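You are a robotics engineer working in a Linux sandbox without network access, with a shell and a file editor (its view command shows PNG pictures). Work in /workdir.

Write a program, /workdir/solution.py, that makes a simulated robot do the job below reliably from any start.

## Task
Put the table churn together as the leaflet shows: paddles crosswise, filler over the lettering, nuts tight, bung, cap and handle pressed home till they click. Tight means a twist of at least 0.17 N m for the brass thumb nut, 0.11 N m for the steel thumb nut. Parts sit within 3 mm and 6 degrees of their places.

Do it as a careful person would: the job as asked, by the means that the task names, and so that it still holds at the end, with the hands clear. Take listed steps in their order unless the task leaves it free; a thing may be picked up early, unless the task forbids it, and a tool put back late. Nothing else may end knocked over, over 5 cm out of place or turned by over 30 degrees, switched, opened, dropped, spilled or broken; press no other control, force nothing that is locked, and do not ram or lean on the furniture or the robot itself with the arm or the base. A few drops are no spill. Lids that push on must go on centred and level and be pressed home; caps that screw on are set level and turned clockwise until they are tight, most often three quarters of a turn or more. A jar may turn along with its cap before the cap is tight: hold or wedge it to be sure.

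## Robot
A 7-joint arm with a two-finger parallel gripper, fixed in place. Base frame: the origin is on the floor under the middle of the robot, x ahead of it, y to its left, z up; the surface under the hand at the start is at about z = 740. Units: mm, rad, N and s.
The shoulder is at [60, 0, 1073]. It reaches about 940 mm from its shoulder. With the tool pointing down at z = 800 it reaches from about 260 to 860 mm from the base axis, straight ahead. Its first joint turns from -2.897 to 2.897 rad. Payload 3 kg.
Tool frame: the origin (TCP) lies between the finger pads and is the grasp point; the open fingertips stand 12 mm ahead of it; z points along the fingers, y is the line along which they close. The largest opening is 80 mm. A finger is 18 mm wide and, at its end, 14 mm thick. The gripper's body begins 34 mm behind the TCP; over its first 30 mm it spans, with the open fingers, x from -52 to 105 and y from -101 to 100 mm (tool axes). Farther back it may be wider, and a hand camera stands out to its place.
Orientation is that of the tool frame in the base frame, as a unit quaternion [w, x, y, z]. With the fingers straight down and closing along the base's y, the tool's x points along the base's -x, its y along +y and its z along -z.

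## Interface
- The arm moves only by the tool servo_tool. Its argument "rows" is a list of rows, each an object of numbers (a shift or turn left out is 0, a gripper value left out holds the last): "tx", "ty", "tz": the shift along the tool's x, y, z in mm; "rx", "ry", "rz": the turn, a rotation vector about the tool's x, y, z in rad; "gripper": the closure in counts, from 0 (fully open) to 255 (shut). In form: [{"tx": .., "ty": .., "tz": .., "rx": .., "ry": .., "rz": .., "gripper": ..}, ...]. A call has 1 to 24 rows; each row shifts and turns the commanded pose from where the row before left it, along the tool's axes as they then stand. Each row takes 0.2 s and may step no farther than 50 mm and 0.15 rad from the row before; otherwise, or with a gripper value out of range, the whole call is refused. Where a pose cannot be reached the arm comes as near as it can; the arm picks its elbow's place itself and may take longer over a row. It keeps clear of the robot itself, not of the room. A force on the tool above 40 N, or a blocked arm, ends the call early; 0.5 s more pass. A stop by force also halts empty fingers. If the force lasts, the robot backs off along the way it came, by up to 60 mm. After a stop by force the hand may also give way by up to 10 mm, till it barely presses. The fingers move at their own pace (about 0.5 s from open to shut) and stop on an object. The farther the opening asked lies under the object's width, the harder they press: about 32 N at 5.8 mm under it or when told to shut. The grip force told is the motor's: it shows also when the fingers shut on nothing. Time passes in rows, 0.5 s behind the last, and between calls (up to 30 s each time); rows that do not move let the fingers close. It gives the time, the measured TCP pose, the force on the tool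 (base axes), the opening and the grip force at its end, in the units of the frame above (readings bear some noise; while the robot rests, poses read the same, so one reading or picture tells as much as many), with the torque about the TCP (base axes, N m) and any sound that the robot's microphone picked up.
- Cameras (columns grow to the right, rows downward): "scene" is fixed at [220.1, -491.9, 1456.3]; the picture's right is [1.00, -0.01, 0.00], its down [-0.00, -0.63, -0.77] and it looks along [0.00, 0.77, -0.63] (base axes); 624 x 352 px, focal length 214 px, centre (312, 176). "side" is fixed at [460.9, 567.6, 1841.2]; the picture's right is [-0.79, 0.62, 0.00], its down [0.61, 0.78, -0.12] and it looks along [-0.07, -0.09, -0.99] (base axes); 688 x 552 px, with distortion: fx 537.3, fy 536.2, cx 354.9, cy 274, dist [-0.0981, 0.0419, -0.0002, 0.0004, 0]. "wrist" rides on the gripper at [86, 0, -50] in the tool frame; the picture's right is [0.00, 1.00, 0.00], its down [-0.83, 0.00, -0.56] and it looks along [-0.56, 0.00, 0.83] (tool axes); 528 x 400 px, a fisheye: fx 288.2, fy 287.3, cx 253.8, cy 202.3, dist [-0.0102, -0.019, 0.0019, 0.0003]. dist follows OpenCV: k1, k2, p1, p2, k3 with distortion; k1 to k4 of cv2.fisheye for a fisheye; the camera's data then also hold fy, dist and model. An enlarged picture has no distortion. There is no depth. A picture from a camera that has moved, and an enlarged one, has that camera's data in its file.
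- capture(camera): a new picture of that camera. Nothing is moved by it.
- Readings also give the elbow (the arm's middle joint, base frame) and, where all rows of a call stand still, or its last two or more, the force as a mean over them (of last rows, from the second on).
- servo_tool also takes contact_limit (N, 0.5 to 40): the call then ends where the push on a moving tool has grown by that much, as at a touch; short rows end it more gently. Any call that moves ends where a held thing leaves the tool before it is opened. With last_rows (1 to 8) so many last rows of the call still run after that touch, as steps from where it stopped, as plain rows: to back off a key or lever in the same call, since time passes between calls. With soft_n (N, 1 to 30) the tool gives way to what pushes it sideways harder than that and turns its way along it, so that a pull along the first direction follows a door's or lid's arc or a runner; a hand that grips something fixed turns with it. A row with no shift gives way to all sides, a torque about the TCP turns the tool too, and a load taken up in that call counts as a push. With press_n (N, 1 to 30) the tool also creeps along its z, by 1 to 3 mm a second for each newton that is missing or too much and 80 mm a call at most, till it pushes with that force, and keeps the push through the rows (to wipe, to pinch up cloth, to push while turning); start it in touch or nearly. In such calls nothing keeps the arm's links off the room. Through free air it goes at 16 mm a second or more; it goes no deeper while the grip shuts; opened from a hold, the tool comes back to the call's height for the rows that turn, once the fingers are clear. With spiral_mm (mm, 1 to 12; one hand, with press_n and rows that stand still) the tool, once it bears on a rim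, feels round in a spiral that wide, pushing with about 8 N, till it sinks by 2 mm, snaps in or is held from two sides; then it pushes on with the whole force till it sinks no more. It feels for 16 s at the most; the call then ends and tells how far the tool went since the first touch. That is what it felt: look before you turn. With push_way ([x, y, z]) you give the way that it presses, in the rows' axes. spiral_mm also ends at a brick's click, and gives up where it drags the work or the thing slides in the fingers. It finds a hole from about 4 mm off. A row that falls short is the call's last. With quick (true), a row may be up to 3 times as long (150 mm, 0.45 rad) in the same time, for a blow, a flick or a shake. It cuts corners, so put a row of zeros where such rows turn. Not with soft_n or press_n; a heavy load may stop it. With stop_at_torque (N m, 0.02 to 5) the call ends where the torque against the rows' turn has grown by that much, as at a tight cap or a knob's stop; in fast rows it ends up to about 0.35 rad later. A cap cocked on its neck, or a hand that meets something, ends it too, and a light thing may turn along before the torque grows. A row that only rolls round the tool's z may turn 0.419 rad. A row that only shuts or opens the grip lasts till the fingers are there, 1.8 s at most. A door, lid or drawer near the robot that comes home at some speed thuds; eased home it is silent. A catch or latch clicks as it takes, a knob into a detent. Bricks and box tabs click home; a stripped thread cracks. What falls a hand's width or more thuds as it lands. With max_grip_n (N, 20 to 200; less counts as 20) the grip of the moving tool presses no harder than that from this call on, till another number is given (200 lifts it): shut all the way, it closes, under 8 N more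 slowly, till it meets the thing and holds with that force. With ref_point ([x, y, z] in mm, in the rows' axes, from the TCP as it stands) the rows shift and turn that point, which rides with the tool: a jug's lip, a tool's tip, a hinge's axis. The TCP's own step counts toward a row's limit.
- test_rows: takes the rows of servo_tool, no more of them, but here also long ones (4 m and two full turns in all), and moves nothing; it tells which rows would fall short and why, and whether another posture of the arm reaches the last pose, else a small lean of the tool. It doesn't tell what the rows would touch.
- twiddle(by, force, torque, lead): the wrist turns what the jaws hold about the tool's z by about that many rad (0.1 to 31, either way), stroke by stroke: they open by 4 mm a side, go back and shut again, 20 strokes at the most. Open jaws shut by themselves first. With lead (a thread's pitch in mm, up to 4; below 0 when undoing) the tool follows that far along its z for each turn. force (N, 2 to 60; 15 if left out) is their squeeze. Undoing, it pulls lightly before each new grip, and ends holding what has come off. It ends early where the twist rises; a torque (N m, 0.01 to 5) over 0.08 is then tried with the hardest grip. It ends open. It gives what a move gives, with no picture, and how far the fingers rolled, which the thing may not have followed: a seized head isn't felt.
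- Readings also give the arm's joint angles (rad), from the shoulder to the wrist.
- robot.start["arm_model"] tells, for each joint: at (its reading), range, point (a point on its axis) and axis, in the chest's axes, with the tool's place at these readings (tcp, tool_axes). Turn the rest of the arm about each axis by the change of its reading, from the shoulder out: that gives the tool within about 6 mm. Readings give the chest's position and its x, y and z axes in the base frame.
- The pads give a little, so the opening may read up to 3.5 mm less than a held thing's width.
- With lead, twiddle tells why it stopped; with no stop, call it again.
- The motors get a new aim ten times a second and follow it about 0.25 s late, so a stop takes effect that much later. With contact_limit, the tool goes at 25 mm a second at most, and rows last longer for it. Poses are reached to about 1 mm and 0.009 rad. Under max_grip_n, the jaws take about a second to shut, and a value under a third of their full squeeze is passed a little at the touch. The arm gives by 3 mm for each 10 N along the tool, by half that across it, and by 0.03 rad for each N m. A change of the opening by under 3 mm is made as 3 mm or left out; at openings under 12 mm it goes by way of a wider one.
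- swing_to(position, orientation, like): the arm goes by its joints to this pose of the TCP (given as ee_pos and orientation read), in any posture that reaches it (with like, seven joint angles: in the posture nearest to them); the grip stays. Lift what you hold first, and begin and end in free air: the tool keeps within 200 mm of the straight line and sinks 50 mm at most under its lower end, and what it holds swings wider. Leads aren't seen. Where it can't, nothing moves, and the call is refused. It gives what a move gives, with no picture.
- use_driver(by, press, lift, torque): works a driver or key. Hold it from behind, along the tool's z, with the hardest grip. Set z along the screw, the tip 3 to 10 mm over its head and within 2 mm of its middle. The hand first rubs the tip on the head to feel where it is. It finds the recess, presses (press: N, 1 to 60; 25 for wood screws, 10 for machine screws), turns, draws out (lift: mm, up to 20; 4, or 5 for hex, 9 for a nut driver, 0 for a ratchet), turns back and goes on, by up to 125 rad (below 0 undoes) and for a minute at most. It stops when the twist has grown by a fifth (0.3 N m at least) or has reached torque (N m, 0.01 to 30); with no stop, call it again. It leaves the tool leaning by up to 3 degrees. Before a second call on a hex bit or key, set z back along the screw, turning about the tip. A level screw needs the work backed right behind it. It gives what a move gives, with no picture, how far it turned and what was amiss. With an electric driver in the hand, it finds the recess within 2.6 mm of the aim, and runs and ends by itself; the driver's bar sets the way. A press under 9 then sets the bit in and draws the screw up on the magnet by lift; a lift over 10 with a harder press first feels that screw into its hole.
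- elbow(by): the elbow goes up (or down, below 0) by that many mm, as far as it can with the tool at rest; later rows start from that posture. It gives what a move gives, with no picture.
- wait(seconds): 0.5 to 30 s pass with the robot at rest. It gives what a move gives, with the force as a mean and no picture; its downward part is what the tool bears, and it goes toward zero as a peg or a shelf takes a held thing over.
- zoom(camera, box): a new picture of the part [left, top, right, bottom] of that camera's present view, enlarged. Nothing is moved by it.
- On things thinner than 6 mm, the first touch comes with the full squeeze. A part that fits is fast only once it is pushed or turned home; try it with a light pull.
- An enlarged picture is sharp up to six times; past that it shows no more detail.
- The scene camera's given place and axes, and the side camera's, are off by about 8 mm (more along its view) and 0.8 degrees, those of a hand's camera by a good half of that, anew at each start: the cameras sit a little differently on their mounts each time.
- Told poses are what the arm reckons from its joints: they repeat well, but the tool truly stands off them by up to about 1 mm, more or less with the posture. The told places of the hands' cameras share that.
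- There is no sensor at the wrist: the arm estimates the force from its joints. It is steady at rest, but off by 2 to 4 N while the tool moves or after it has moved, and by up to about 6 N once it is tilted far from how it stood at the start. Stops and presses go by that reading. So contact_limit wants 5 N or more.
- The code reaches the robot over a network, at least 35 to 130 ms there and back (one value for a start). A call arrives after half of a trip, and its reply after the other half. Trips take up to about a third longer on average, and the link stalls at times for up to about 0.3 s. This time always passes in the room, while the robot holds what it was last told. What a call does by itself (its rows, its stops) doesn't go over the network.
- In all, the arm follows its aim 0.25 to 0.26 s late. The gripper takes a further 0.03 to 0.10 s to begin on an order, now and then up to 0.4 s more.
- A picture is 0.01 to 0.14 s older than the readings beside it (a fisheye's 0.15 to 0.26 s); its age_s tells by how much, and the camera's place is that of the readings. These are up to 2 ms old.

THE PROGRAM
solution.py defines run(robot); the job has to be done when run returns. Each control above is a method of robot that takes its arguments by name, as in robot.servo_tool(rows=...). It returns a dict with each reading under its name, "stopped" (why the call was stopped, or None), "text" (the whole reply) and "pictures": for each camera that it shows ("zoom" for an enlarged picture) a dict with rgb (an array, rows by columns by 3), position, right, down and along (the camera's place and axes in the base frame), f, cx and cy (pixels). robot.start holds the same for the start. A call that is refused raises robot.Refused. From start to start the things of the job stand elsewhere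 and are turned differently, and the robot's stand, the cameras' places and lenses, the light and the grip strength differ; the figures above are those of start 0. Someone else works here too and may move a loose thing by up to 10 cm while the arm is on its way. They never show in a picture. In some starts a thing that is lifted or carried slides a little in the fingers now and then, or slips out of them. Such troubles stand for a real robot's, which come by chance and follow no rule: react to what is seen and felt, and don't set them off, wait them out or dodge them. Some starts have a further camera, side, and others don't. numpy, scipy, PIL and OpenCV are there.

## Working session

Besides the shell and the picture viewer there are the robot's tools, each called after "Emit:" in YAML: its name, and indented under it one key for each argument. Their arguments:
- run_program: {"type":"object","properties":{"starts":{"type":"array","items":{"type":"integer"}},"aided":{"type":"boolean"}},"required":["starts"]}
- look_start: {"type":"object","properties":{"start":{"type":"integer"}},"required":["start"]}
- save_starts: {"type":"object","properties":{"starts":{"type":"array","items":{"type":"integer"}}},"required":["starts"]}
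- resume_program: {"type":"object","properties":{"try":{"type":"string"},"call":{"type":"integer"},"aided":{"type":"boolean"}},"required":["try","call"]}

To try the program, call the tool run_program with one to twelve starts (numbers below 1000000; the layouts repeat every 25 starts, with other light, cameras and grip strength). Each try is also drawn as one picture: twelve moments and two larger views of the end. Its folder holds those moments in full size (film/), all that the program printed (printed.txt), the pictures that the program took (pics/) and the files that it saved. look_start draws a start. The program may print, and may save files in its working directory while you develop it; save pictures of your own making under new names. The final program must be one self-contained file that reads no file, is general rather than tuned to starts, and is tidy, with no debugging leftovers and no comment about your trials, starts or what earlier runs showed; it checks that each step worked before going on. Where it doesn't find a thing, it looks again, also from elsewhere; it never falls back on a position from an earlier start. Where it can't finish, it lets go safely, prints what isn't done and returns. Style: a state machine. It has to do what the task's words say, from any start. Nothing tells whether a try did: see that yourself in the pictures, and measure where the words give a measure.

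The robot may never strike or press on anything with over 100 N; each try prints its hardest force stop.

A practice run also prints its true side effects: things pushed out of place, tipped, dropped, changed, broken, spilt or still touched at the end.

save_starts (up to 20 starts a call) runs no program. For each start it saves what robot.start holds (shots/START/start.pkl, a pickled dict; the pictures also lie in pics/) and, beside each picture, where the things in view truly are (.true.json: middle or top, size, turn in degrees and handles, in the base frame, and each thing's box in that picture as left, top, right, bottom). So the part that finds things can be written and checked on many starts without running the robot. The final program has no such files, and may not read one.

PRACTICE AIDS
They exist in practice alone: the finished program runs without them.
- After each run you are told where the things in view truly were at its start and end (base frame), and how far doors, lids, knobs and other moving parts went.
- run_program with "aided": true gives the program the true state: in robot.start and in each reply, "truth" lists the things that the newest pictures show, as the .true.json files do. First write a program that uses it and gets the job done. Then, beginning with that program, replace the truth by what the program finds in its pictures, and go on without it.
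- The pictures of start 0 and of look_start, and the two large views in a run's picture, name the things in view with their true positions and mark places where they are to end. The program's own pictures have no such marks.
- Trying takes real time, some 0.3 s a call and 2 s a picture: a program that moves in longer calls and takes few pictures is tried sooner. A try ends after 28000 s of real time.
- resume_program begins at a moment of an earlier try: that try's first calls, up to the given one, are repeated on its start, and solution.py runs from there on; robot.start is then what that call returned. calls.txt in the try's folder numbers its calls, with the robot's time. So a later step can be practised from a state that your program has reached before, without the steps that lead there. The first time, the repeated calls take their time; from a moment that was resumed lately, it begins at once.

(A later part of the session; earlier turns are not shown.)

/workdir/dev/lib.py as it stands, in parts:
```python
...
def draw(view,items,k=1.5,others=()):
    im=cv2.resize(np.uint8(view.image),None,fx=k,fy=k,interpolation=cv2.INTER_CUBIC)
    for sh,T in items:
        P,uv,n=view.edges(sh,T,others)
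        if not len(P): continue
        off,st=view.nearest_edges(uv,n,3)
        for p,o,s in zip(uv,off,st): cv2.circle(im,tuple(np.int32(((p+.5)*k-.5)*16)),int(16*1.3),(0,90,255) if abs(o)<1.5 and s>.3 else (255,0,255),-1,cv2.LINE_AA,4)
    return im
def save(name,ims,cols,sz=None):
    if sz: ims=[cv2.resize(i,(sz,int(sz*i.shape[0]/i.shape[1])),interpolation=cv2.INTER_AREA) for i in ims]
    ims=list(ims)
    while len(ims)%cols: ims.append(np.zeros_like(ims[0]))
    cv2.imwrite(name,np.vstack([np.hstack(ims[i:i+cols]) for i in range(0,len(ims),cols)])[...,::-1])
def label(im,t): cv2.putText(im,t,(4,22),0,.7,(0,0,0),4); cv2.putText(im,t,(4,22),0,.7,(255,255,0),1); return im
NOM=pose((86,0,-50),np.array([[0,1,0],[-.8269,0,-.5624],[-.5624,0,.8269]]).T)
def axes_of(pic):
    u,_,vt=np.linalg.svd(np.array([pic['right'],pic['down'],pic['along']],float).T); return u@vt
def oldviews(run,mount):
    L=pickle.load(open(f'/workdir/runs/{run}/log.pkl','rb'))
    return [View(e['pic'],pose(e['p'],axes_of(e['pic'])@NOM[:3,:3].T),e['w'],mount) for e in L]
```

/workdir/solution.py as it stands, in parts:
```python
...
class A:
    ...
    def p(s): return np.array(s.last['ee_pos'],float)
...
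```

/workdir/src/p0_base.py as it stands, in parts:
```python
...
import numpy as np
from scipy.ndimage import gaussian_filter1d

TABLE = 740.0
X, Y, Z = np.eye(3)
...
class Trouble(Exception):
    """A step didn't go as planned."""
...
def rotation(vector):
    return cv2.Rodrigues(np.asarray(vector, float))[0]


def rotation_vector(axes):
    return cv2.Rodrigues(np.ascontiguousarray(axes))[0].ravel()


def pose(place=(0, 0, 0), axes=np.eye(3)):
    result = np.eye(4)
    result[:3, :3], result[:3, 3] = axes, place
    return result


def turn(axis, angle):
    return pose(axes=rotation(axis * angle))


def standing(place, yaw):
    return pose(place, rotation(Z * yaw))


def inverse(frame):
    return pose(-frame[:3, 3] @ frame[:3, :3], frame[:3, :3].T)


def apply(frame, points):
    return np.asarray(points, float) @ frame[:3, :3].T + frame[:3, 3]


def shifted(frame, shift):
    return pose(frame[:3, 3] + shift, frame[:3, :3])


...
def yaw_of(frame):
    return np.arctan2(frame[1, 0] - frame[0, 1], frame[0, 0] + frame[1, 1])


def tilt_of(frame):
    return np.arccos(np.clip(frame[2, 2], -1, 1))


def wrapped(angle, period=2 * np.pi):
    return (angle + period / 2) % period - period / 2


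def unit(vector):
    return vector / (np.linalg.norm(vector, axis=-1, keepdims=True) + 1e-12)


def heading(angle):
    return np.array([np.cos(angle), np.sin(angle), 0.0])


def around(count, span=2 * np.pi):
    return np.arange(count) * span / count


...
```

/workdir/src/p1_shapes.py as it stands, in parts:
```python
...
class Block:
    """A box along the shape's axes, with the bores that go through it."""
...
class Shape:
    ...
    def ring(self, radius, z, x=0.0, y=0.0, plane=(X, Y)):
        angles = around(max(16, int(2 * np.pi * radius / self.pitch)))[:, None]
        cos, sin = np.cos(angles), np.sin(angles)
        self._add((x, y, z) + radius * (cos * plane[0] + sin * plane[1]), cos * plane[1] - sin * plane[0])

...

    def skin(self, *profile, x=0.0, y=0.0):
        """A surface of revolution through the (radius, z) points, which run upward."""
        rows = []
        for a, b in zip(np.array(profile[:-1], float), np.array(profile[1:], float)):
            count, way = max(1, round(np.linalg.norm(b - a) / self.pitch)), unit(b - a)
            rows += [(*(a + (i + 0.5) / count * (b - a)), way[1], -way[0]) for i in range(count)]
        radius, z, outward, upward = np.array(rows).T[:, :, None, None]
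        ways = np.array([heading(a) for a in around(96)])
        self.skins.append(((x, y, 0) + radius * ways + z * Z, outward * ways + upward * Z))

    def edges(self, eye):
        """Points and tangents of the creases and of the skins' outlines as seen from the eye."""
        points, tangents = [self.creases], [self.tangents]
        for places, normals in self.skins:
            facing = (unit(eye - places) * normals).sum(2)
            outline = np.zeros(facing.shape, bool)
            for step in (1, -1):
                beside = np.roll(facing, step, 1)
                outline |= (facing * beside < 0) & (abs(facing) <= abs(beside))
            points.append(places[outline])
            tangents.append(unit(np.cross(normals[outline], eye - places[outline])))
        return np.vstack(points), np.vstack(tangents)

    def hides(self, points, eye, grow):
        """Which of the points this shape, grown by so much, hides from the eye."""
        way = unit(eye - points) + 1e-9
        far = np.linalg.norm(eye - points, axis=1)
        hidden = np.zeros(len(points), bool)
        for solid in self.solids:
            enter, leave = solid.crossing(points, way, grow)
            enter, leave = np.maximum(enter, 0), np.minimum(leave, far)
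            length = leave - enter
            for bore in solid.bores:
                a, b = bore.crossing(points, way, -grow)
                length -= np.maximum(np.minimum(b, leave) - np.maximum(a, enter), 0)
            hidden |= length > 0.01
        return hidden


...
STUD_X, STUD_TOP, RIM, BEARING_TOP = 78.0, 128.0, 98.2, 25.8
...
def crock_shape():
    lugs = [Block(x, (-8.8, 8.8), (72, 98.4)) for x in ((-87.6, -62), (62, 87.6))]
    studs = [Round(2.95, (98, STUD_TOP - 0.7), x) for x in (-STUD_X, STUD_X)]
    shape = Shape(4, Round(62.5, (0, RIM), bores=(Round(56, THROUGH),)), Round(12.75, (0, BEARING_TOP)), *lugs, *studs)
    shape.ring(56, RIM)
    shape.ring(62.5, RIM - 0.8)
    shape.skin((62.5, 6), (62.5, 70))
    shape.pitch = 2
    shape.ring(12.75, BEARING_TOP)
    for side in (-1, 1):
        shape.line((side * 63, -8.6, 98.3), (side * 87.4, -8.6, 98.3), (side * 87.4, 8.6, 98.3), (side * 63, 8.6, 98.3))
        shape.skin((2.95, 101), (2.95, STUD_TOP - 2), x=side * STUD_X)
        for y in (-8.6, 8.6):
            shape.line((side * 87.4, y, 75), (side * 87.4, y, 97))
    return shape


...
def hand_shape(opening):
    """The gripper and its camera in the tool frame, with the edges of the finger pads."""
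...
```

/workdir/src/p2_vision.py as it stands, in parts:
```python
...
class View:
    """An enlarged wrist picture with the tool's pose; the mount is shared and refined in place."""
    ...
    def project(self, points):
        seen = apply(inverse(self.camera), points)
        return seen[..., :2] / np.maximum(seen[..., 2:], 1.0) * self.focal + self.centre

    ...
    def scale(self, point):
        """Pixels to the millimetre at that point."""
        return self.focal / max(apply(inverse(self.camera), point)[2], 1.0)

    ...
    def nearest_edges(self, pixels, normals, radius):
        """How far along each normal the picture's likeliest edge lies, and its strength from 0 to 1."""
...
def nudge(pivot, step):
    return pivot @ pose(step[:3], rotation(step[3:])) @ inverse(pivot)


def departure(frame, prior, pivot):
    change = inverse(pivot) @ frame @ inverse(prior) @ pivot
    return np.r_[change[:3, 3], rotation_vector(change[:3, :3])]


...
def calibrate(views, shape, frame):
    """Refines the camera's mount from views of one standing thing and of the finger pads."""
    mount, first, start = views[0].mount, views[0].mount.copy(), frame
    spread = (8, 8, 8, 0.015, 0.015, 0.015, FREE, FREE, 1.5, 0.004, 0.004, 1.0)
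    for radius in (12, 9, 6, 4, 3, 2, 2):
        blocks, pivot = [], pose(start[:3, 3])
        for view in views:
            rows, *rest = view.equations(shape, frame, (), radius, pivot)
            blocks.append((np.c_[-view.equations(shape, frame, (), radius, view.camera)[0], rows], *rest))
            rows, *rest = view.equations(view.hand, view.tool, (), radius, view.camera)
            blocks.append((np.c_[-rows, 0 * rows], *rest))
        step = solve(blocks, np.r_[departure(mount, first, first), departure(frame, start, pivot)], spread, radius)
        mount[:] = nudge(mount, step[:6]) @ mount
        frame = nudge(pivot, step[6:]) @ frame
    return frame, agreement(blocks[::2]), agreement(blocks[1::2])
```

```bash
cd /workdir/dev; cat > t1.py <<'E'
from lib import *
L=pickle.load(open('../runs/005_start0/log.pkl','rb'))
for e in L[:6]:
    T=pose(e['p'],axes_of(e['pic'])@NOM[:3,:3].T); print((T@NOM)[:3,3]-e['pic']['position'], rotation_vector(e['R']@T[:3,:3].T).round(4), e['pic']['f'])
c=np.load('corr5.npy'); mount=NOM@pose(c[:3],rotation(c[3:]*1e-3))
V=[View(e['pic'],pose(e['pic']['position'],axes_of(e['pic']))@inverse(NOM),e['w'],mount) for e in L]
crock=crock_shape(); T=standing((514.37,508.44,739),3.0533)
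save('../pics/m.png',[draw(v,[(crock,T)]) for v in (V[0],V[2],V[4])],3,640)
E
python3 t1.py
```

```text
[-0.12174385  0.50856353  0.36796892] [-0.0007  0.001  -0.    ] 727.7
[0.04687076 0.97900099 0.34297112] [-0.0002  0.0013 -0.001 ] 727.7
[0.42544941 0.66798328 0.01400523] [ 0.0004 -0.0008  0.0004] 727.7
[-0.11141727  0.97434838  0.24705166] [0.0001 0.0004 0.0002] 649.1
[0.52548254 0.50886139 0.41501168] [-0.0011  0.0002 -0.0015] 649.1
[0.02619499 1.11106448 0.20529032] [-0.0002 -0.0005 -0.002 ] 582.3
```

View /workdir/pics/m.png

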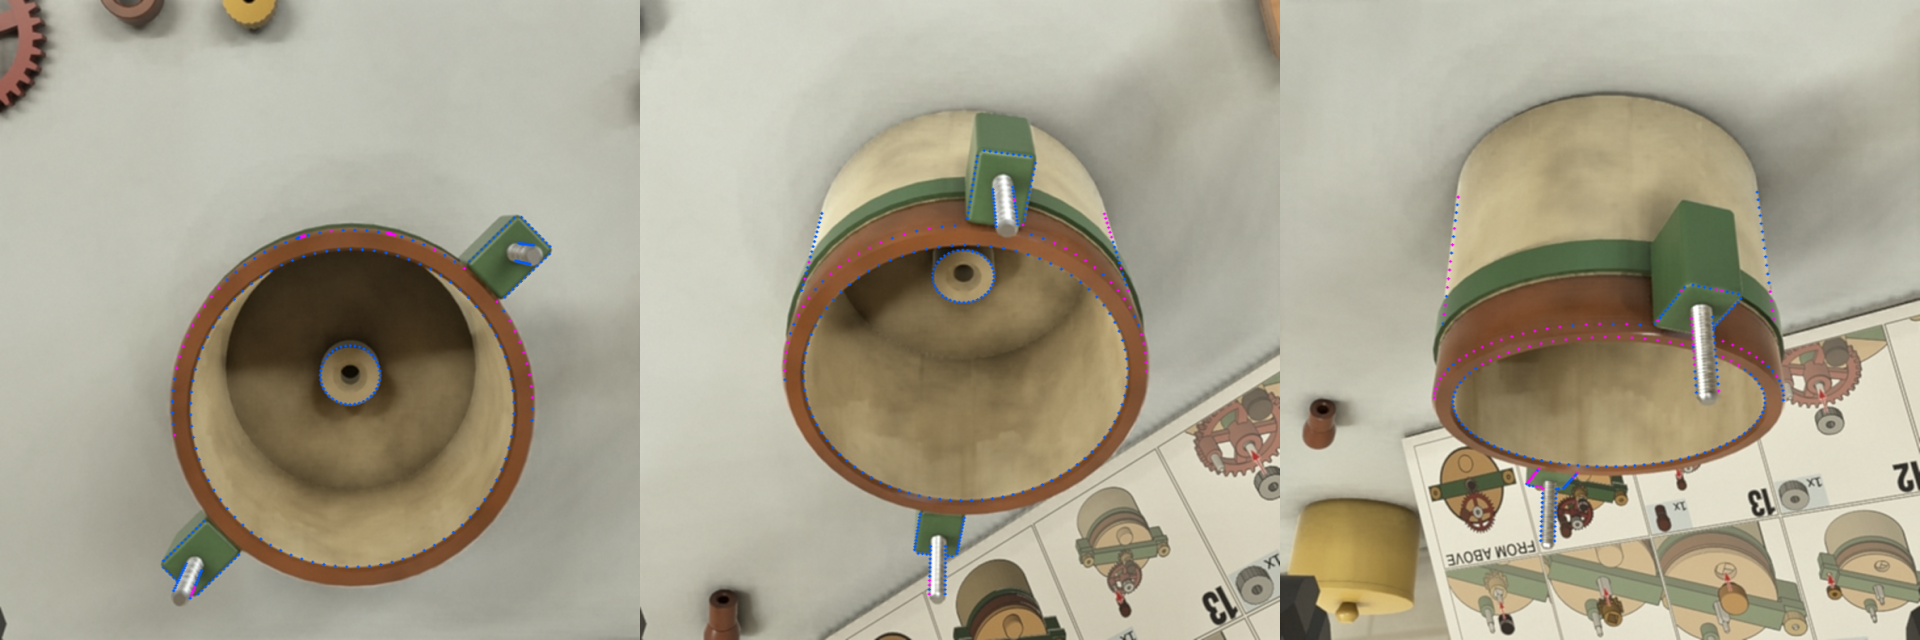

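```bash
cd /workdir/src && python3 - <<'E'
import re
s=open('p1_shapes.py').read()
old=s[s.index("    def skin(self"):s.index("    def hides(self")]
new='''    def skin(self, *profile, x=0.0, y=0.0):
        """A smooth surface of revolution through the (radius, z) points, which run upward."""
        rows = []
        for a, b in zip(np.array(profile[:-1], float), np.array(profile[1:], float)):
            count, way = max(1, round(np.linalg.norm(b - a) / self.pitch)), unit(b - a)
            rows += [(*(a + (i + 1) / count * (b - a)), way[1], -way[0]) for i in range(count)]
        radius, z, outward, upward = np.array(rows).T[:, :, None, None]
        ways = np.array([heading(a) for a in around(int(np.clip(2 * np.pi * radius.max() / self.pitch, 48, 96)))])
        self.skins.append(((x, y, 0) + radius * ways + z * Z, outward * ways + upward * Z))

    def edges(self, eye):
        """Points and tangents of the creases and of the skins' outlines as seen from the eye."""
        points, tangents = [self.creases], [self.tangents]
        for places, normals in self.skins:
            facing = (unit(eye - places) * normals).sum(2)
            flank, crest = np.zeros((2, *facing.shape), bool)
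            for step in (1, -1):
                beside = np.roll(facing, step, 1)
                flank |= (facing * beside < 0) & (abs(facing) <= abs(beside))
            crest[:-1] = facing[:-1] * facing[1:] < 0
            points += [places[flank], places[crest]]
            tangents += [unit(np.cross(normals[flank], eye - places[flank])), unit(np.cross(normals[crest], Z))]
        return np.vstack(points), np.vstack(tangents)

'''
s=s.replace(old,new)
s=s.replace("""    shape.ring(62.5, RIM - 0.8)
    shape.skin((62.5, 6), (62.5, 70))
""","""    shape.skin((63, 88), (63, 96.4), (62.5, 97.7), (61.2, RIM), (58, RIM))
    shape.skin((63, 4), (63, 66))
""")
open('p1_shapes.py','w').write(s)
s=open('p2_vision.py').read()
s=s.replace("mount[:] = nudge(mount, step[:6]) @ mount","mount[:] = mount @ pose(step[:3], rotation(step[3:6]))")
open('p2_vision.py','w').write(s)
s=open('p0_base.py').read()
s=s.replace('''def pose(place''','''def squared_up(axes):
    """The nearest true rotation."""
    u, _, vt = np.linalg.svd(np.asarray(axes, float))
    return u @ vt


def pose(place''')
s=s.replace("from scipy.ndimage import gaussian_filter1d\n","from scipy.ndimage import gaussian_filter1d\nfrom scipy.spatial.transform import Rotation\n")
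open('p0_base.py','w').write(s)
s=open('/workdir/dev/lib.py').read()
s=s.replace("NOM=pose((86,0,-50),np.array([[0,1,0],[-.8269,0,-.5624],[-.5624,0,.8269]]).T)","NOM=pose((86,0,-50),squared_up(np.array([[0,1,0],[-.8269,0,-.5624],[-.5624,0,.8269]]).T))")
open('/workdir/dev/lib.py','w').write(s)
E
cat > p3_arm.py <<'E'
# ---------------------------------------------------------------- the arm

SHOULDER = np.array([60.0, 0.0, 1073.0])
UPPER_ARM, FOREARM, FULL_STRETCH, EASY_STRETCH = 326.6, 392.8, 712.0, 700.0
TWIST_RANGE = (-2.0, 3.57)
DOWN = turn(Y, np.pi)
OPEN = 80.0
UPPER_HAND = (Block((20, 106), (-18, 18), (-90, -44)), Block((-62, 62), (-104, 104), (-150, -100)))


def bearing(point):
    return np.arctan2(point[1] - SHOULDER[1], point[0] - SHOULDER[0])


def distance_out(point):
    return np.hypot(point[0] - SHOULDER[0], point[1] - SHOULDER[1])


def place_at(angle, distance, z=TABLE):
    return SHOULDER * (1, 1, 0) + distance * heading(angle) + z * Z


def pointing_down(place, yaw, lean=0.0):
    """A tool pose; at yaw = bearing the camera is on the robot's side, and a lean lowers it."""
    return standing(place, yaw) @ turn(Y, -lean) @ DOWN


def arm_points(tool):
    """Flange, wrist and elbow with the elbow up, and the bend between forearm and tool."""
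    along = tool[:3, 2]
    flange = tool[:3, 3] - 207 * along
    out = heading(bearing(flange))
    wrist = flange - 88 * unit(np.cross(along, np.cross(Z, out)))
    span = np.linalg.norm(wrist - SHOULDER)
    slope = np.arcsin((wrist[2] - SHOULDER[2]) / span)
    slope -= np.arccos(min(1, (span ** 2 + FOREARM ** 2 - UPPER_ARM ** 2) / (2 * span * FOREARM)))
    elbow = wrist - FOREARM * (np.cos(slope) * out + np.sin(slope) * Z)
    return flange, wrist, elbow, slope - 0.21 - np.arctan2(along[2], along @ out)


def stretch(tool):
    return np.linalg.norm(arm_points(tool)[1] - SHOULDER)


def to_polar(tool):
    """Bearing, distance, height, twist about the vertical and the two tilts of a tool pose."""
    place = tool[:3, 3]
    axes = (turn(Z, -bearing(place)) @ tool @ DOWN)[:3, :3]
    tilt = unit(np.cross(Z, axes[:, 2])) * tilt_of(axes)
    twist = wrapped(yaw_of(rotation(-tilt) @ axes) - np.mean(TWIST_RANGE)) + np.mean(TWIST_RANGE)
    return np.array([bearing(place), distance_out(place), place[2], twist, *tilt[:2]])


def from_polar(polar):
    angle, distance, z, twist, *tilt = polar
    return standing(place_at(angle, distance, z), angle) @ pose(axes=rotation([*tilt, 0])) @ turn(Z, twist) @ DOWN


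def in_reach(tool, limit=FULL_STRETCH):
    return (270 < stretch(tool) <= limit and arm_points(tool)[3] > -0.42
            and TWIST_RANGE[0] < to_polar(tool)[3] < TWIST_RANGE[1])


def arc(start, goal, limit):
    """The way round the shoulder from start to goal, drawn in where the arm is too short."""
    a, b = to_polar(start), to_polar(goal)
    b[0] = a[0] + wrapped(b[0] - a[0])

    def at(share):
        polar = a + share * (b - a)
        for _ in range(3):
            polar[1] -= max(stretch(from_polar(polar)) - limit, 0)
        return from_polar(polar)
    return at


def straight(start, goal):
    swing = rotation_vector(start[:3, :3].T @ goal[:3, :3])
    return lambda share: pose(start[:3, 3] + share * (goal[:3, 3] - start[:3, 3]), start[:3, :3] @ rotation(share * swing))


def gap(a, b):
    """Distance and angle between two poses."""
    return np.linalg.norm(a[:3, 3] - b[:3, 3]), np.linalg.norm(rotation_vector(a[:3, :3].T @ b[:3, :3]))


def rows_through(poses):
    steps = [inverse(a) @ b for a, b in zip(poses, poses[1:])]
    return [dict(zip(('tx', 'ty', 'tz', 'rx', 'ry', 'rz'), map(float, (*s[:3, 3], *rotation_vector(s[:3, :3])))))
            for s in steps]


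def clearance(tool, opening, cloud, load=None):
    """The least distance of hand, wrist and load from the obstacle points and the table."""
    blocks = [*hand_shape(round(opening)).solids, *UPPER_HAND]
    boxes = np.array([(b.x, b.y, b.z) for b in blocks] + ([] if load is None else [np.c_[load.min(0), load.max(0)]]), float)
    floor = tool[2, 3] + (boxes * tool[2, :3, None]).min(2).sum(1) - TABLE
    least = (floor + 4 * (boxes[:, 2, 1] > 0)).min()
    cloud = cloud[np.linalg.norm(cloud - tool[:3, 3], axis=1) < 420]
    local = apply(inverse(tool), cloud)
    local = local[((local > boxes[..., 0].min(0) - 30) & (local < boxes[..., 1].max(0) + 30)).all(1), None]
    outside = np.maximum(np.maximum(boxes[..., 0] - local, local - boxes[..., 1]), 0)
    least = min(least, np.sqrt((outside ** 2).sum(2).min(initial=30 ** 2)))
    joints = [tool[:3, 3] - 150 * tool[:3, 2], *arm_points(tool)[:3]]
    for a, b, radius in zip(joints, joints[1:], (55, 65, 75)):
        share = np.clip((cloud - a) @ (b - a) / ((b - a) @ (b - a)), 0, 1)[:, None]
        least = min(least, np.linalg.norm(cloud - a - share * (b - a), axis=1).min(initial=1e3) - radius)
    return least


class Arm:
    """Moves the robot and takes its pictures."""

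    def __init__(self, robot):
        self.robot = robot
        self.lens = robot.start['pictures']['wrist']
        self._note(robot.start)
        self.told_mount = inverse(self.tool) @ self._camera(self.lens)
        if 'arm_model' in robot.start:
            axes = squared_up(np.array(robot.start['arm_model']['tool_axes']) @ robot.start['chest axes']).T
            self.told_mount = inverse(pose(self.tool[:3, 3], axes)) @ self._camera(self.lens)
        self.mount = self.told_mount.copy()

    @staticmethod
    def _camera(picture):
        return pose(picture['position'], squared_up([picture['right'], picture['down'], picture['along']]).T)

    def _note(self, reply):
        w, x, y, z = reply['orientation']
        self.reply, self.tool = reply, pose(reply['ee_pos'], Rotation.from_quat([x, y, z, w]).as_matrix())
        self.opening = reply['grip_width']

    def call(self, control, **arguments):
        try:
            self._note(getattr(self.robot, control)(**arguments))
        except self.robot.Refused as refusal:
            raise Trouble(f'{control} was refused: {refusal}') from refusal
        return self.reply

    def grip(self, opening, **options):
        self.call('servo_tool', rows=[{'gripper': round(255 * (1 - min(opening, OPEN) / OPEN))}, {}], **options)

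    def follow(self, path, speed=42.0, rest=1):
        """Runs along a path in free air, easing in and out; speed is in mm a row."""
        shares = np.linspace(0, 1, 17)
        poses = [path(share) for share in shares]
        costs = np.cumsum([0] + [max(np.divide(gap(a, b), (speed, 0.13))) + 1e-6 for a, b in zip(poses, poses[1:])])
        calls = int(np.ceil(costs[-1] / 17))
        paces = np.r_[0, 0.25, 0.6, np.ones(max(0, int(np.ceil(costs[-1] / calls - 1.7)))), 0.6, 0.25]
        for index in range(calls):
            marks = np.interp((index + paces.cumsum() / paces.sum()) / calls * costs[-1], costs, shares)
            stopped = self.call('servo_tool', rows=rows_through([path(mark) for mark in marks]) + [{}] * rest)['stopped']
            if stopped:
                raise Trouble(f'a move was stopped: {stopped}')

    def move(self, goal, speed=20.0, rest=3):
        self.follow(straight(self.tool, goal), speed, rest)

    def travel(self, goal, cloud, load=None):
        """Goes up, across and down, no higher than the obstacles ask."""
        limit = max(EASY_STRETCH, min(stretch(self.tool), 718), stretch(goal))
        for height in max(self.tool[2, 3], goal[2, 3]) + np.arange(0, 320, 20):
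            a, b = (shifted(end, (height - end[2, 3]) * Z) for end in (self.tool, goal))
            across = arc(a, b, limit)
            count = int(max(np.divide(gap(a, b), (14, 0.12)))) + 2
            if all(clearance(across(share), self.opening, cloud, load) > 12 for share in np.linspace(0, 1, count)):
                break
        for end in (across(0), across(1)):
            if max(np.divide(gap(self.tool, end), (3, 0.02))) > 1 and max(np.divide(gap(end, goal), (3, 0.02))) > 1:
                self.follow(arc(self.tool, end, limit))
        self.follow(arc(self.tool, goal, limit + 1), rest=3)
        if max(np.divide(gap(self.tool, goal), (5, 0.04))) > 1:
            raise Trouble('the arm fell short of its goal')

    def feel(self, goal, limit=7.0, step=1.0):
        """Creeps toward the goal and tells whether it touched something on the way."""
        count = max(1, int(np.ceil(max(np.divide(gap(self.tool, goal), (step, 0.02))))))
        path = straight(self.tool, goal)
        rows = rows_through([path(share) for share in np.linspace(0, 1, count + 1)])
        for first in range(0, count, 24):
            if self.call('servo_tool', rows=rows[first:first + 24], contact_limit=limit)['stopped']:
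                return True
        return False

    def viewpoint(self, target, distance, yaw, slant):
        """The tool pose that looks at the target from that far, slanted so much from the vertical."""
        tool = pointing_down(target, yaw, slant - tilt_of(self.mount))
        return shifted(tool, target - apply(tool @ self.mount, distance * Z))

    def look(self, points=None):
        """An enlarged picture that takes in the points, or the widest one."""
        frame, size, middle = np.array(self.lens['rgb'].shape[1::-1]), 380.0, np.array([self.lens['cx'], self.lens['cy']])
        if points is not None:
            seen = apply(inverse(self.tool @ self.mount), points)
            off_axis = np.arctan2(np.linalg.norm(seen[:, :2], axis=1), seen[:, 2])
            pixels = np.clip(middle + self.lens['f'] * off_axis[:, None] * unit(seen[:, :2]), 0, frame)
            size, middle = np.clip(np.ptp(pixels, axis=0).max(), 88, size), (pixels.min(0) + pixels.max(0)) / 2
        corner = np.clip(middle - size / 2, 0, frame - size)
        picture = self.robot.zoom(camera='wrist', box=[float(v) for v in (*corner, *(corner + size))])['pictures']['zoom']
        self.tool = pose(self.tool[:3, 3], (self._camera(picture) @ inverse(self.told_mount))[:3, :3])
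        return View(picture, self.tool, self.opening, self.mount)


E
cat > /workdir/dev/build.py <<'E'
import glob,sys
src=''.join(open(f).read() for f in sorted(glob.glob('/workdir/src/p[0-9]_*.py'))).rstrip()+'\n'
for extra in sys.argv[1:]: src+='\n\n'+open(extra).read()
open('/workdir/solution.py','w').write(src); compile(src,'solution.py','exec'); print(len(src.splitlines()),'lines')
E
cat > /workdir/dev/x1.py <<'E'
import pickle
def run(robot):
    arm=Arm(robot); log=[]; T={}
    zoom=robot.zoom
    class R:
        Refused=robot.Refused; start=robot.start
        def __getattr__(s,n): return getattr(robot,n)
        def zoom(s,**k):
            r=zoom(**k); s.last=r
            tr=r['truth']; tr=tr if isinstance(tr,list) else tr['things']
            for t in tr: T[t['name']]=t
            s.truth=tr
            return r
    arm.robot=rb=R()
    def shot(tag,pts=None):
        v=arm.look(pts); log.append(dict(tag=tag,pic=rb.last['pictures']['zoom'],tool=v.tool,w=arm.opening,truth=rb.truth,q=arm.reply['joint angles']))
    cloud=np.zeros((0,3))
    print(arm.told_mount.round(4))
    for r,azs in ((480,(-20,20,60,100)),(740,(105,79,53,27,1,-25))):
        for a in np.radians(azs):
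            g=arm.viewpoint(place_at(a,r),400,a+np.pi,0.05)
            arm.travel(g,cloud); print(np.round(gap(arm.tool,g),3),arm.reply['joint angles'],round(stretch(g))); shot('survey')
    c=T['churn crock']; F=standing((*c['centre'][:2],740),np.radians(c['yaw'])); sh=crock_shape()
    cloud=np.vstack([apply(F,sh.cloud),[(*T['churn spindle']['centre'][:2],z) for z in range(740,900,8)]])
    b=bearing(F[:3,3])
    for dy,sl in ((-1.3,0.6),(0.3,0.8),(2.9,0.15)):
        g=arm.viewpoint(F[:3,3]+70*Z,250,b+dy,sl)
        if not in_reach(g): g=arm.viewpoint(F[:3,3]+70*Z,250,b+dy*.5,sl)
        arm.travel(g,cloud); print(np.round(gap(arm.tool,g),3),arm.reply['joint angles'],round(stretch(g))); shot('crock',apply(F,sh.cloud)*1.0+np.sign(apply(F,sh.cloud)-F[:3,3]-60*Z)*8)
    pickle.dump(dict(log=log,mount=arm.told_mount),open('log.pkl','wb'))
E
cd /workdir/dev; python3 build.py x1.py; python3 - <<'E'
from lib import *
for r,azs in ((480,(-20,20,60,100)),(740,(105,79,53,27,1,-25))):
    for a in np.radians(azs[:1]):
        tool = pointing_down(place_at(a,r), a+np.pi, 0.05 - tilt_of(NOM)); g=shifted(tool, place_at(a,r) - apply(tool @ NOM, 400 * Z))
        print(g[:3,3],to_polar(g),stretch(g),arm_points(g)[3],in_reach(g),np.abs(from_polar(to_polar(g))-g).max(),(g@NOM)[:3,2])
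E
```

```text
798 lines
[ 485.27636735 -154.78793905 1052.05210287] [-3.49065850e-01  4.52569657e+02  1.05205210e+03  3.14159265e+00
 -1.16998830e-16 -5.47265964e-01] 291.2886190313993 0.24745710004631782 True 8.985034938291392e-13 [-0.04696506  0.01709388 -0.99875026]
[-124.42659827  688.28943501 1052.05210287] [ 1.83259571e+00  7.12569657e+02  1.05205210e+03  3.14159265e+00
 -3.10580570e-16 -5.47265964e-01] 541.0153043158026 0.3760275038266788 True 8.985034938291392e-13 [ 0.01293556 -0.04827617 -0.99875026]
```

Emit:
run_program:
  starts: [0,8]
  aided: true

```text
start 0: the program ran to its end; ended at 65 s after 33 calls; force stops 0; side effects: none; picture: runs/009_start0/film.png
truly, at the start (base frame, mm): churn crock middle [515.0, 509.0, 804.0], turned 175.0 degrees; churn spindle middle [382.0, 635.0, 821.0], turned -47.0 degrees; churn paddle middle [330.0, 786.0, 752.0], turned -46.0 degrees; churn paddle middle [176.0, 628.0, 752.0], turned 133.0 degrees; paddle collar middle [449.0, 331.0, 747.0], turned 157.0 degrees; churn lid middle [674.0, 219.0, 767.0], turned 151.0 degrees; churn pinion middle [321.0, 610.0, 750.0], turned 135.0 degrees; crank wheel middle [510.0, 284.0, 760.0], turned -122.0 degrees; brass thumb nut middle [329.0, 537.0, 747.0], turned -165.0 degrees; brass thumb nut middle [419.0, 373.0, 747.0], turned 63.0 degrees; spindle cap middle [255.0, 510.0, 748.0], turned -86.0 degrees; steel thumb nut middle [651.0, 56.0, 746.0], turned -98.0 degrees; crank handle middle [770.0, 379.0, 750.0], turned 174.0 degrees; filler bung middle [253.0, 424.0, 752.0], turned -74.0 degrees
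truly, at the end (base frame, mm): churn crock middle [515.0, 509.0, 804.0], turned 175.0 degrees; churn spindle middle [382.0, 635.0, 821.0], turned -47.0 degrees; churn paddle middle [330.0, 786.0, 752.0], turned -46.0 degrees; churn paddle middle [176.0, 628.0, 752.0], turned 133.0 degrees; paddle collar middle [449.0, 331.0, 747.0], turned 157.0 degrees; churn lid middle [674.0, 219.0, 767.0], turned 151.0 degrees; churn pinion middle [321.0, 610.0, 750.0], turned 135.0 degrees; crank wheel middle [510.0, 284.0, 760.0], turned -122.0 degrees; brass thumb nut middle [329.0, 537.0, 747.0], turned -165.0 degrees; brass thumb nut middle [419.0, 373.0, 747.0], turned 63.0 degrees; spindle cap middle [255.0, 510.0, 748.0], turned -86.0 degrees; steel thumb nut middle [651.0, 56.0, 746.0], turned -98.0 degrees; crank handle middle [770.0, 379.0, 750.0], turned 174.0 degrees; filler bung middle [253.0, 424.0, 752.0], turned -74.0 degrees; spindle holder middle [385.0, 637.0, 749.0], turned -62.0 degrees; table churn leaflet middle [714.0, 647.0, 873.0], turned -45.0 degrees
[[ 8.00000e-04 -8.26500e-01 -5.62900e-01  8.63303e+01]
 [ 1.00000e+00  2.00000e-04  1.10000e-03 -6.75700e-01]
 [-8.00000e-04 -5.62900e-01  8.26500e-01 -4.96476e+01]
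 [ 0.00000e+00  0.00000e+00  0.00000e+00  1.00000e+00]]
[0.059 0.009] [0.574, -0.742, -0.99, 2.69, -1.154, 0.604, -2.339] 291
[2.226 0.007] [1.121, -0.621, -0.866, 2.716, -1.009, 0.473, -2.436] 291
[1.391 0.006] [1.634, -0.534, -0.689, 2.742, -0.831, 0.367, -2.55] 291
[1.039 0.011] [2.189, -0.499, -0.532, 2.759, -0.614, 0.33, -2.704] 291
[0.973 0.005] [2.265, 0.339, -0.45, 1.904, 0.321, 0.398, -3.363] 541
[1.488 0.004] [1.96, 0.367, -0.611, 1.901, 0.443, 0.419, -3.437] 541
[0.882 0.005] [1.578, 0.391, -0.688, 1.894, 0.52, 0.422, -3.487] 541
[0.678 0.005] [1.147, 0.4, -0.714, 1.887, 0.525, 0.44, -3.487] 541
[1.606 0.009] [0.696, 0.403, -0.719, 1.885, 0.538, 0.438, -3.503] 541
[1.407 0.003] [0.255, 0.405, -0.733, 1.892, 0.564, 0.438, -3.52] 541
[0.624 0.004] [1.772, 0.817, -1.103, 1.635, 0.775, 1.192, 0.946] 591
[0.732 0.005] [1.723, 0.4, -0.96, 2.119, 0.641, 0.684, -0.789] 481
[0.576 0.001] [1.393, 0.358, -0.543, 2.079, 0.143, 0.326, -2.95] 501

start 8: the program ran to its end; ended at 64 s after 33 calls; force stops 0; side effects: none; picture: runs/009_start8/film.png
truly, at the start (base frame, mm): churn crock middle [551.0, 570.0, 804.0], turned 57.0 degrees; churn spindle middle [442.0, 691.0, 821.0], turned -9.0 degrees; churn paddle middle [381.0, 623.0, 752.0], turned -47.0 degrees; churn paddle middle [364.0, 790.0, 752.0], turned -117.0 degrees; paddle collar middle [643.0, 376.0, 747.0], turned -68.0 degrees; churn lid middle [792.0, 327.0, 767.0], turned 118.0 degrees; churn pinion middle [304.0, 622.0, 750.0], turned 70.0 degrees; crank wheel middle [819.0, 87.0, 760.0], turned -23.0 degrees; brass thumb nut middle [533.0, 344.0, 747.0], turned 162.0 degrees; brass thumb nut middle [408.0, 483.0, 747.0], turned 75.0 degrees; spindle cap middle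 [206.0, 637.0, 748.0], turned -146.0 degrees; steel thumb nut middle [643.0, 312.0, 746.0], turned 170.0 degrees; crank handle middle [659.0, 202.0, 750.0], turned -170.0 degrees; filler bung middle [466.0, 358.0, 752.0], turned -130.0 degrees
truly, at the end (base frame, mm): churn crock middle [551.0, 570.0, 804.0], turned 57.0 degrees; churn spindle middle [442.0, 691.0, 821.0], turned -9.0 degrees; churn paddle middle [381.0, 623.0, 752.0], turned -47.0 degrees; churn paddle middle [364.0, 790.0, 752.0], turned -117.0 degrees; paddle collar middle [643.0, 376.0, 747.0], turned -68.0 degrees; churn lid middle [792.0, 327.0, 767.0], turned 118.0 degrees; churn pinion middle [304.0, 622.0, 750.0], turned 70.0 degrees; crank wheel middle [819.0, 87.0, 760.0], turned -23.0 degrees; brass thumb nut middle [533.0, 344.0, 747.0], turned 162.0 degrees; brass thumb nut middle [408.0, 483.0, 747.0], turned 75.0 degrees; spindle cap middle [206.0, 637.0, 748.0], turned -146.0 degrees; steel thumb nut middle [643.0, 312.0, 746.0], turned 170.0 degrees; crank handle middle [659.0, 202.0, 750.0], turned -170.0 degrees; filler bung middle [466.0, 358.0, 752.0], turned -130.0 degrees; spindle holder middle [443.0, 695.0, 749.0], turned -24.0 degrees; table churn leaflet middle [806.0, 657.0, 873.0], turned -50.0 degrees
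[[-6.00000e-04 -8.27200e-01 -5.61900e-01  8.55977e+01]
 [ 1.00000e+00 -1.00000e-03  3.00000e-04  7.45700e-01]
 [-8.00000e-04 -5.61900e-01  8.27200e-01 -4.96549e+01]
 [ 0.00000e+00  0.00000e+00  0.00000e+00  1.00000e+00]]
[0.678 0.005] [0.901, -1.248, -1.168, 2.658, -1.504, 1.1, -2.206] 292
[1.484 0.004] [1.531, -1.108, -1.147, 2.665, -1.436, 0.969, -2.22] 292
[0.687 0.003] [2.15, -0.965, -1.11, 2.67, -1.347, 0.822, -2.246] 292
[1.876 0.005] [2.615, -0.688, -0.953, 2.695, -1.1, 0.541, -2.374] 292
[1.116 0.007] [2.327, 0.353, -0.513, 1.899, 0.346, 0.405, -3.367] 541
[1.373 0.01 ] [1.965, 0.38, -0.618, 1.881, 0.466, 0.433, -3.461] 541
[1.636 0.008] [1.602, 0.394, -0.71, 1.897, 0.534, 0.426, -3.492] 541
[0.745 0.006] [1.166, 0.408, -0.737, 1.885, 0.543, 0.442, -3.499] 541
[1.241 0.006] [0.693, 0.401, -0.714, 1.887, 0.548, 0.44, -3.505] 541
[0.976 0.004] [0.23, 0.396, -0.702, 1.888, 0.522, 0.435, -3.489] 541
[0.442 0.009] [1.538, 0.953, -0.97, 1.262, 0.773, 1.302, 1.031] 658
[0.562 0.004] [1.539, 0.574, -0.815, 1.84, 0.682, 0.792, -0.777] 550
[0.468 0.004] [1.251, 0.536, -0.412, 1.775, 0.168, 0.447, -2.96] 571
```

```bash
cd /workdir/dev; cat >> lib.py <<'E'
def newviews(run):
    D=pickle.load(open(f'/workdir/runs/{run}/log.pkl','rb')); mount=D['mount'].copy()
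    V=[View(e['pic'],e['tool'],e['w'],mount) for e in D['log']]
    for v,e in zip(V,D['log']): v.tag=e['tag']; v.truth=e.get('truth',[])
    return V
def truths(V):
    T={}
    for v in V:
        for t in v.truth: T[(t['name'],tuple(t['centre']))]=t
    return list(T.values())
def tframe(t): return standing((*t['centre'][:2],740),np.radians(t['yaw']))
E
cat > t2.py <<'E'
from lib import *
crock=crock_shape(); ims=[]
orig=View.equations
def eq(self,shape,*a):
    if shape is self.hand: return np.zeros((0, 6)), np.zeros(0), np.zeros(0), 1.0
    return orig(self,shape,*a)
View.equations=eq
for run in ('009_start0','009_start8'):
    V=newviews(run); T=tframe([t for t in truths(V) if t['name']=='churn crock'][0]); C=V[-3:]
    for i in range(2): T,a,b=calibrate(C,crock,T); print(T[:3,3].round(2),np.degrees(yaw_of(T)).round(2),tilt_of(T).round(4),round(a,2),departure(V[0].mount,NOM,NOM).round(4),V[0].mount[:3,3].round(2))
    for v in C: F,s=fit([v],crock,T,(9,9,9,.02,.02,.02)); print('  single',(F[:3,3]-T[:3,3]).round(2),round(s,2))
    np.save(f'mount_{run}.npy',V[0].mount)
    ims+=[draw(v,[(crock,T)]) for v in C]+[draw(V[6],[(V[6].hand,V[6].tool)])]
save('../pics/m.png',ims,4,480)
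E
python3 t2.py
```

```text
[514.48 509.14 738.96] 174.53 0.0026 0.66 [-2.3636e+00 -2.3606e+00 -6.3081e+00 -1.1000e-03  0.0000e+00  4.1000e-03] [ 91.5   -2.36 -53.89]
[514.46 509.16 738.9 ] 174.45 0.003 0.66 [-2.1615e+00 -2.3394e+00 -6.2475e+00 -9.0000e-04 -7.0000e-04  5.4000e-03] [ 91.45  -2.16 -53.85]
  single [ 0.22 -0.11 -0.12] 0.68
  single [-0.1  -0.02 -0.01] 0.65
  single [0.06 0.19 0.24] 0.66
[550.76 569.37 740.99] 56.93 0.0035 0.62 [-3.1925e+00 -7.8050e-01  1.8456e+00 -2.3000e-03  9.0000e-03  1.2000e-02] [ 85.61  -3.19 -48.03]
[550.8  569.27 741.1 ] 57.09 0.0048 0.62 [-3.5156e+00 -7.6760e-01  1.7310e+00 -2.5000e-03  1.0300e-02  9.4000e-03] [ 85.66  -3.52 -48.14]
  single [ 0.74 -0.18 -0.16] 0.72
  single [-0.51 -0.03 -0.38] 0.7
  single [-0.17  0.32  0.15] 0.68
```

View /workdir/pics/m.png

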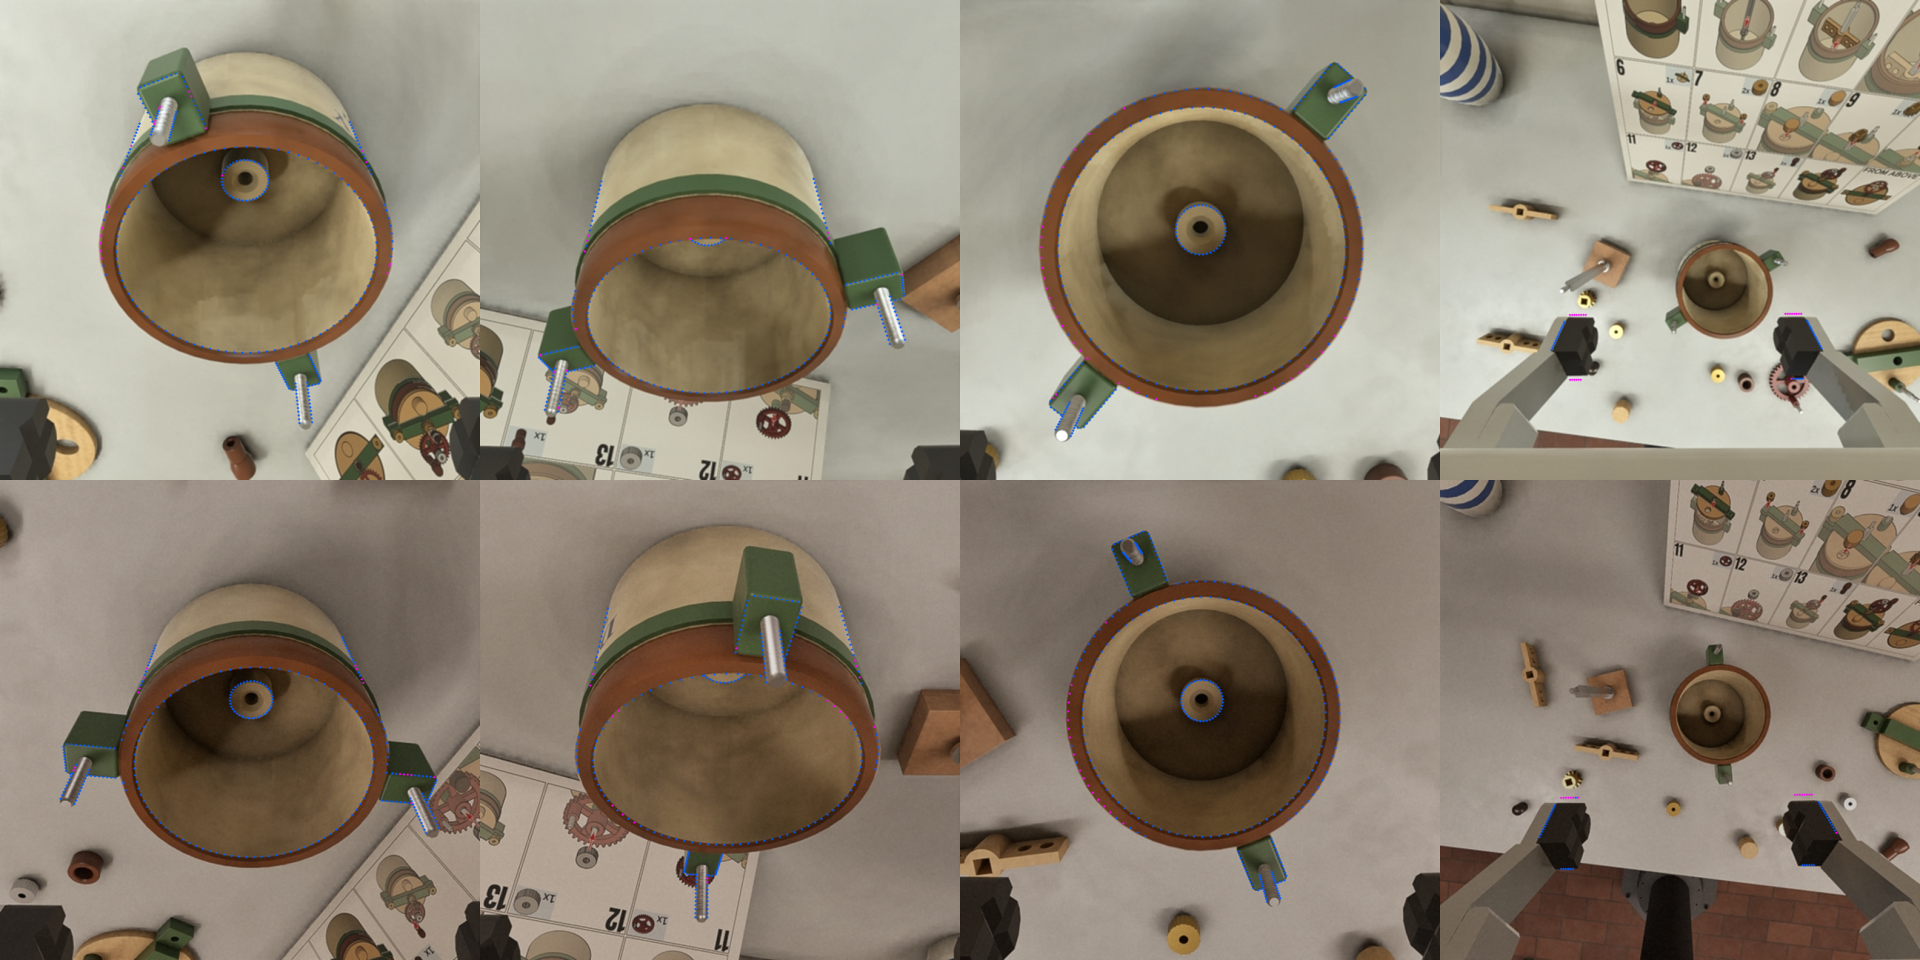

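```bash
cd /workdir/dev; cat > t3.py <<'E'
from lib import *
from scipy.optimize import least_squares
# edges in the tool frame, per side: offsets of each model line in mm (positive: image down/outward)
def lines(w,tip=10.0,rear=-4.5,th=9.5):
    out={}
    for side in (-1,1):
        face,back=side*w/2,side*(w/2+th)
        out['side%+d'%side]=((9,back,-3),(9,back,7)); out['tip%+d'%side]=((9,face+side*1.5,tip),(9,back,tip)); out['rear%+d'%side]=((-9,face+side*2,rear),(-9,back-side*2.5,rear))
        out['step%+d'%side]=((9,back+side*0.8,rear),(9,back+side*4,rear))
    out['palm']=((20,-40,-34),(20,40,-34))
    return out
def meas(v,w):
    res={}
    for k,(a,b) in lines(w).items():
        P=apply(v.tool,np.linspace(a,b,8)); uv=v.project(P)
        if uv.min()<5 or uv.max()>523: continue
        t=unit(uv[-1]-uv[0]); n=np.array([-t[1],t[0]]); 
        if k.startswith('side'): n*=np.sign(n[0])
        else: n*=np.sign(n[1])
        sc=v.scale(P.mean(0)); o,s=v.nearest_edges(uv,np.tile(n,(8,1)),max(4,1.8*sc)); res[k]=np.median(o)/sc
    return res
for run in ('009_start0','009_start8'):
    V=newviews(run); V[0].mount[:]=np.load(f'mount_{run}.npy')
    R=[meas(v,80) for v in V[:10]]
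    print(run,{k:(round(np.median([r[k] for r in R]),2),round(np.std([r[k] for r in R]),2)) for k in R[0]})
m=np.load('mount_009_start0.npy')
for v,w in zip(oldviews('006_start0',m)[4:8],(80,40,20,0)): print(w,round(v.hand.solids[2].y[1],2),{k:round(x,2) for k,x in meas(v,-2*v.hand.solids[2].y[1]).items()})
for i in (8,10): v=oldviews('008_start0',m)[i]; print({k:round(x,2) for k,x in meas(v,-2*v.hand.solids[2].y[1]).items()})
E
python3 t3.py | sed 's/np.float64//g'
```

```text
009_start0 {'side-1': ((0.33), (0.05)), 'tip-1': ((-0.25), (0.07)), 'rear-1': ((-0.0), (0.02)), 'step-1': ((0.43), (0.62)), 'side+1': ((-0.02), (0.01)), 'tip+1': ((0.04), (0.13)), 'rear+1': ((0.36), (0.04)), 'step+1': ((0.92), (1.27)), 'palm': ((1.38), (0.04))}
009_start8 {'side-1': ((-0.15), (0.05)), 'tip-1': ((0.71), (0.05)), 'rear-1': ((1.59), (0.8)), 'step-1': ((0.91), (0.29)), 'side+1': ((0.43), (0.03)), 'tip+1': ((1.07), (0.31)), 'rear+1': ((0.13), (0.7)), 'step+1': ((0.26), (0.75)), 'palm': ((0.02), (0.32))}
80 -40.0 {'side-1': (0.36), 'tip-1': (-0.33), 'rear-1': (0.0), 'step-1': (0.48), 'side+1': (0.03), 'tip+1': (-0.0), 'rear+1': (0.3), 'step+1': (0.94)}
40 -20.0 {'side-1': (0.47), 'tip-1': (-0.24), 'rear-1': (0.03), 'step-1': (0.5), 'side+1': (0.15), 'tip+1': (-0.07), 'rear+1': (0.26), 'step+1': (0.85)}
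20 -10.0 {'side-1': (0.4), 'tip-1': (-0.29), 'rear-1': (0.12), 'step-1': (0.58), 'side+1': (0.21), 'tip+1': (-0.08), 'rear+1': (0.23), 'step+1': (0.81)}
0 -0.0 {'side-1': (1.49), 'tip-1': (-0.3), 'rear-1': (0.2), 'step-1': (0.59), 'side+1': (-0.85), 'tip+1': (-0.29), 'rear+1': (0.21), 'step+1': (0.76)}
{'side-1': (0.32), 'tip-1': (-0.3), 'rear-1': (0.14), 'rear+1': (0.24)}
{'side-1': (0.34), 'tip-1': (-0.29), 'rear-1': (0.15), 'tip+1': (-0.26), 'rear+1': (0.24)}
```

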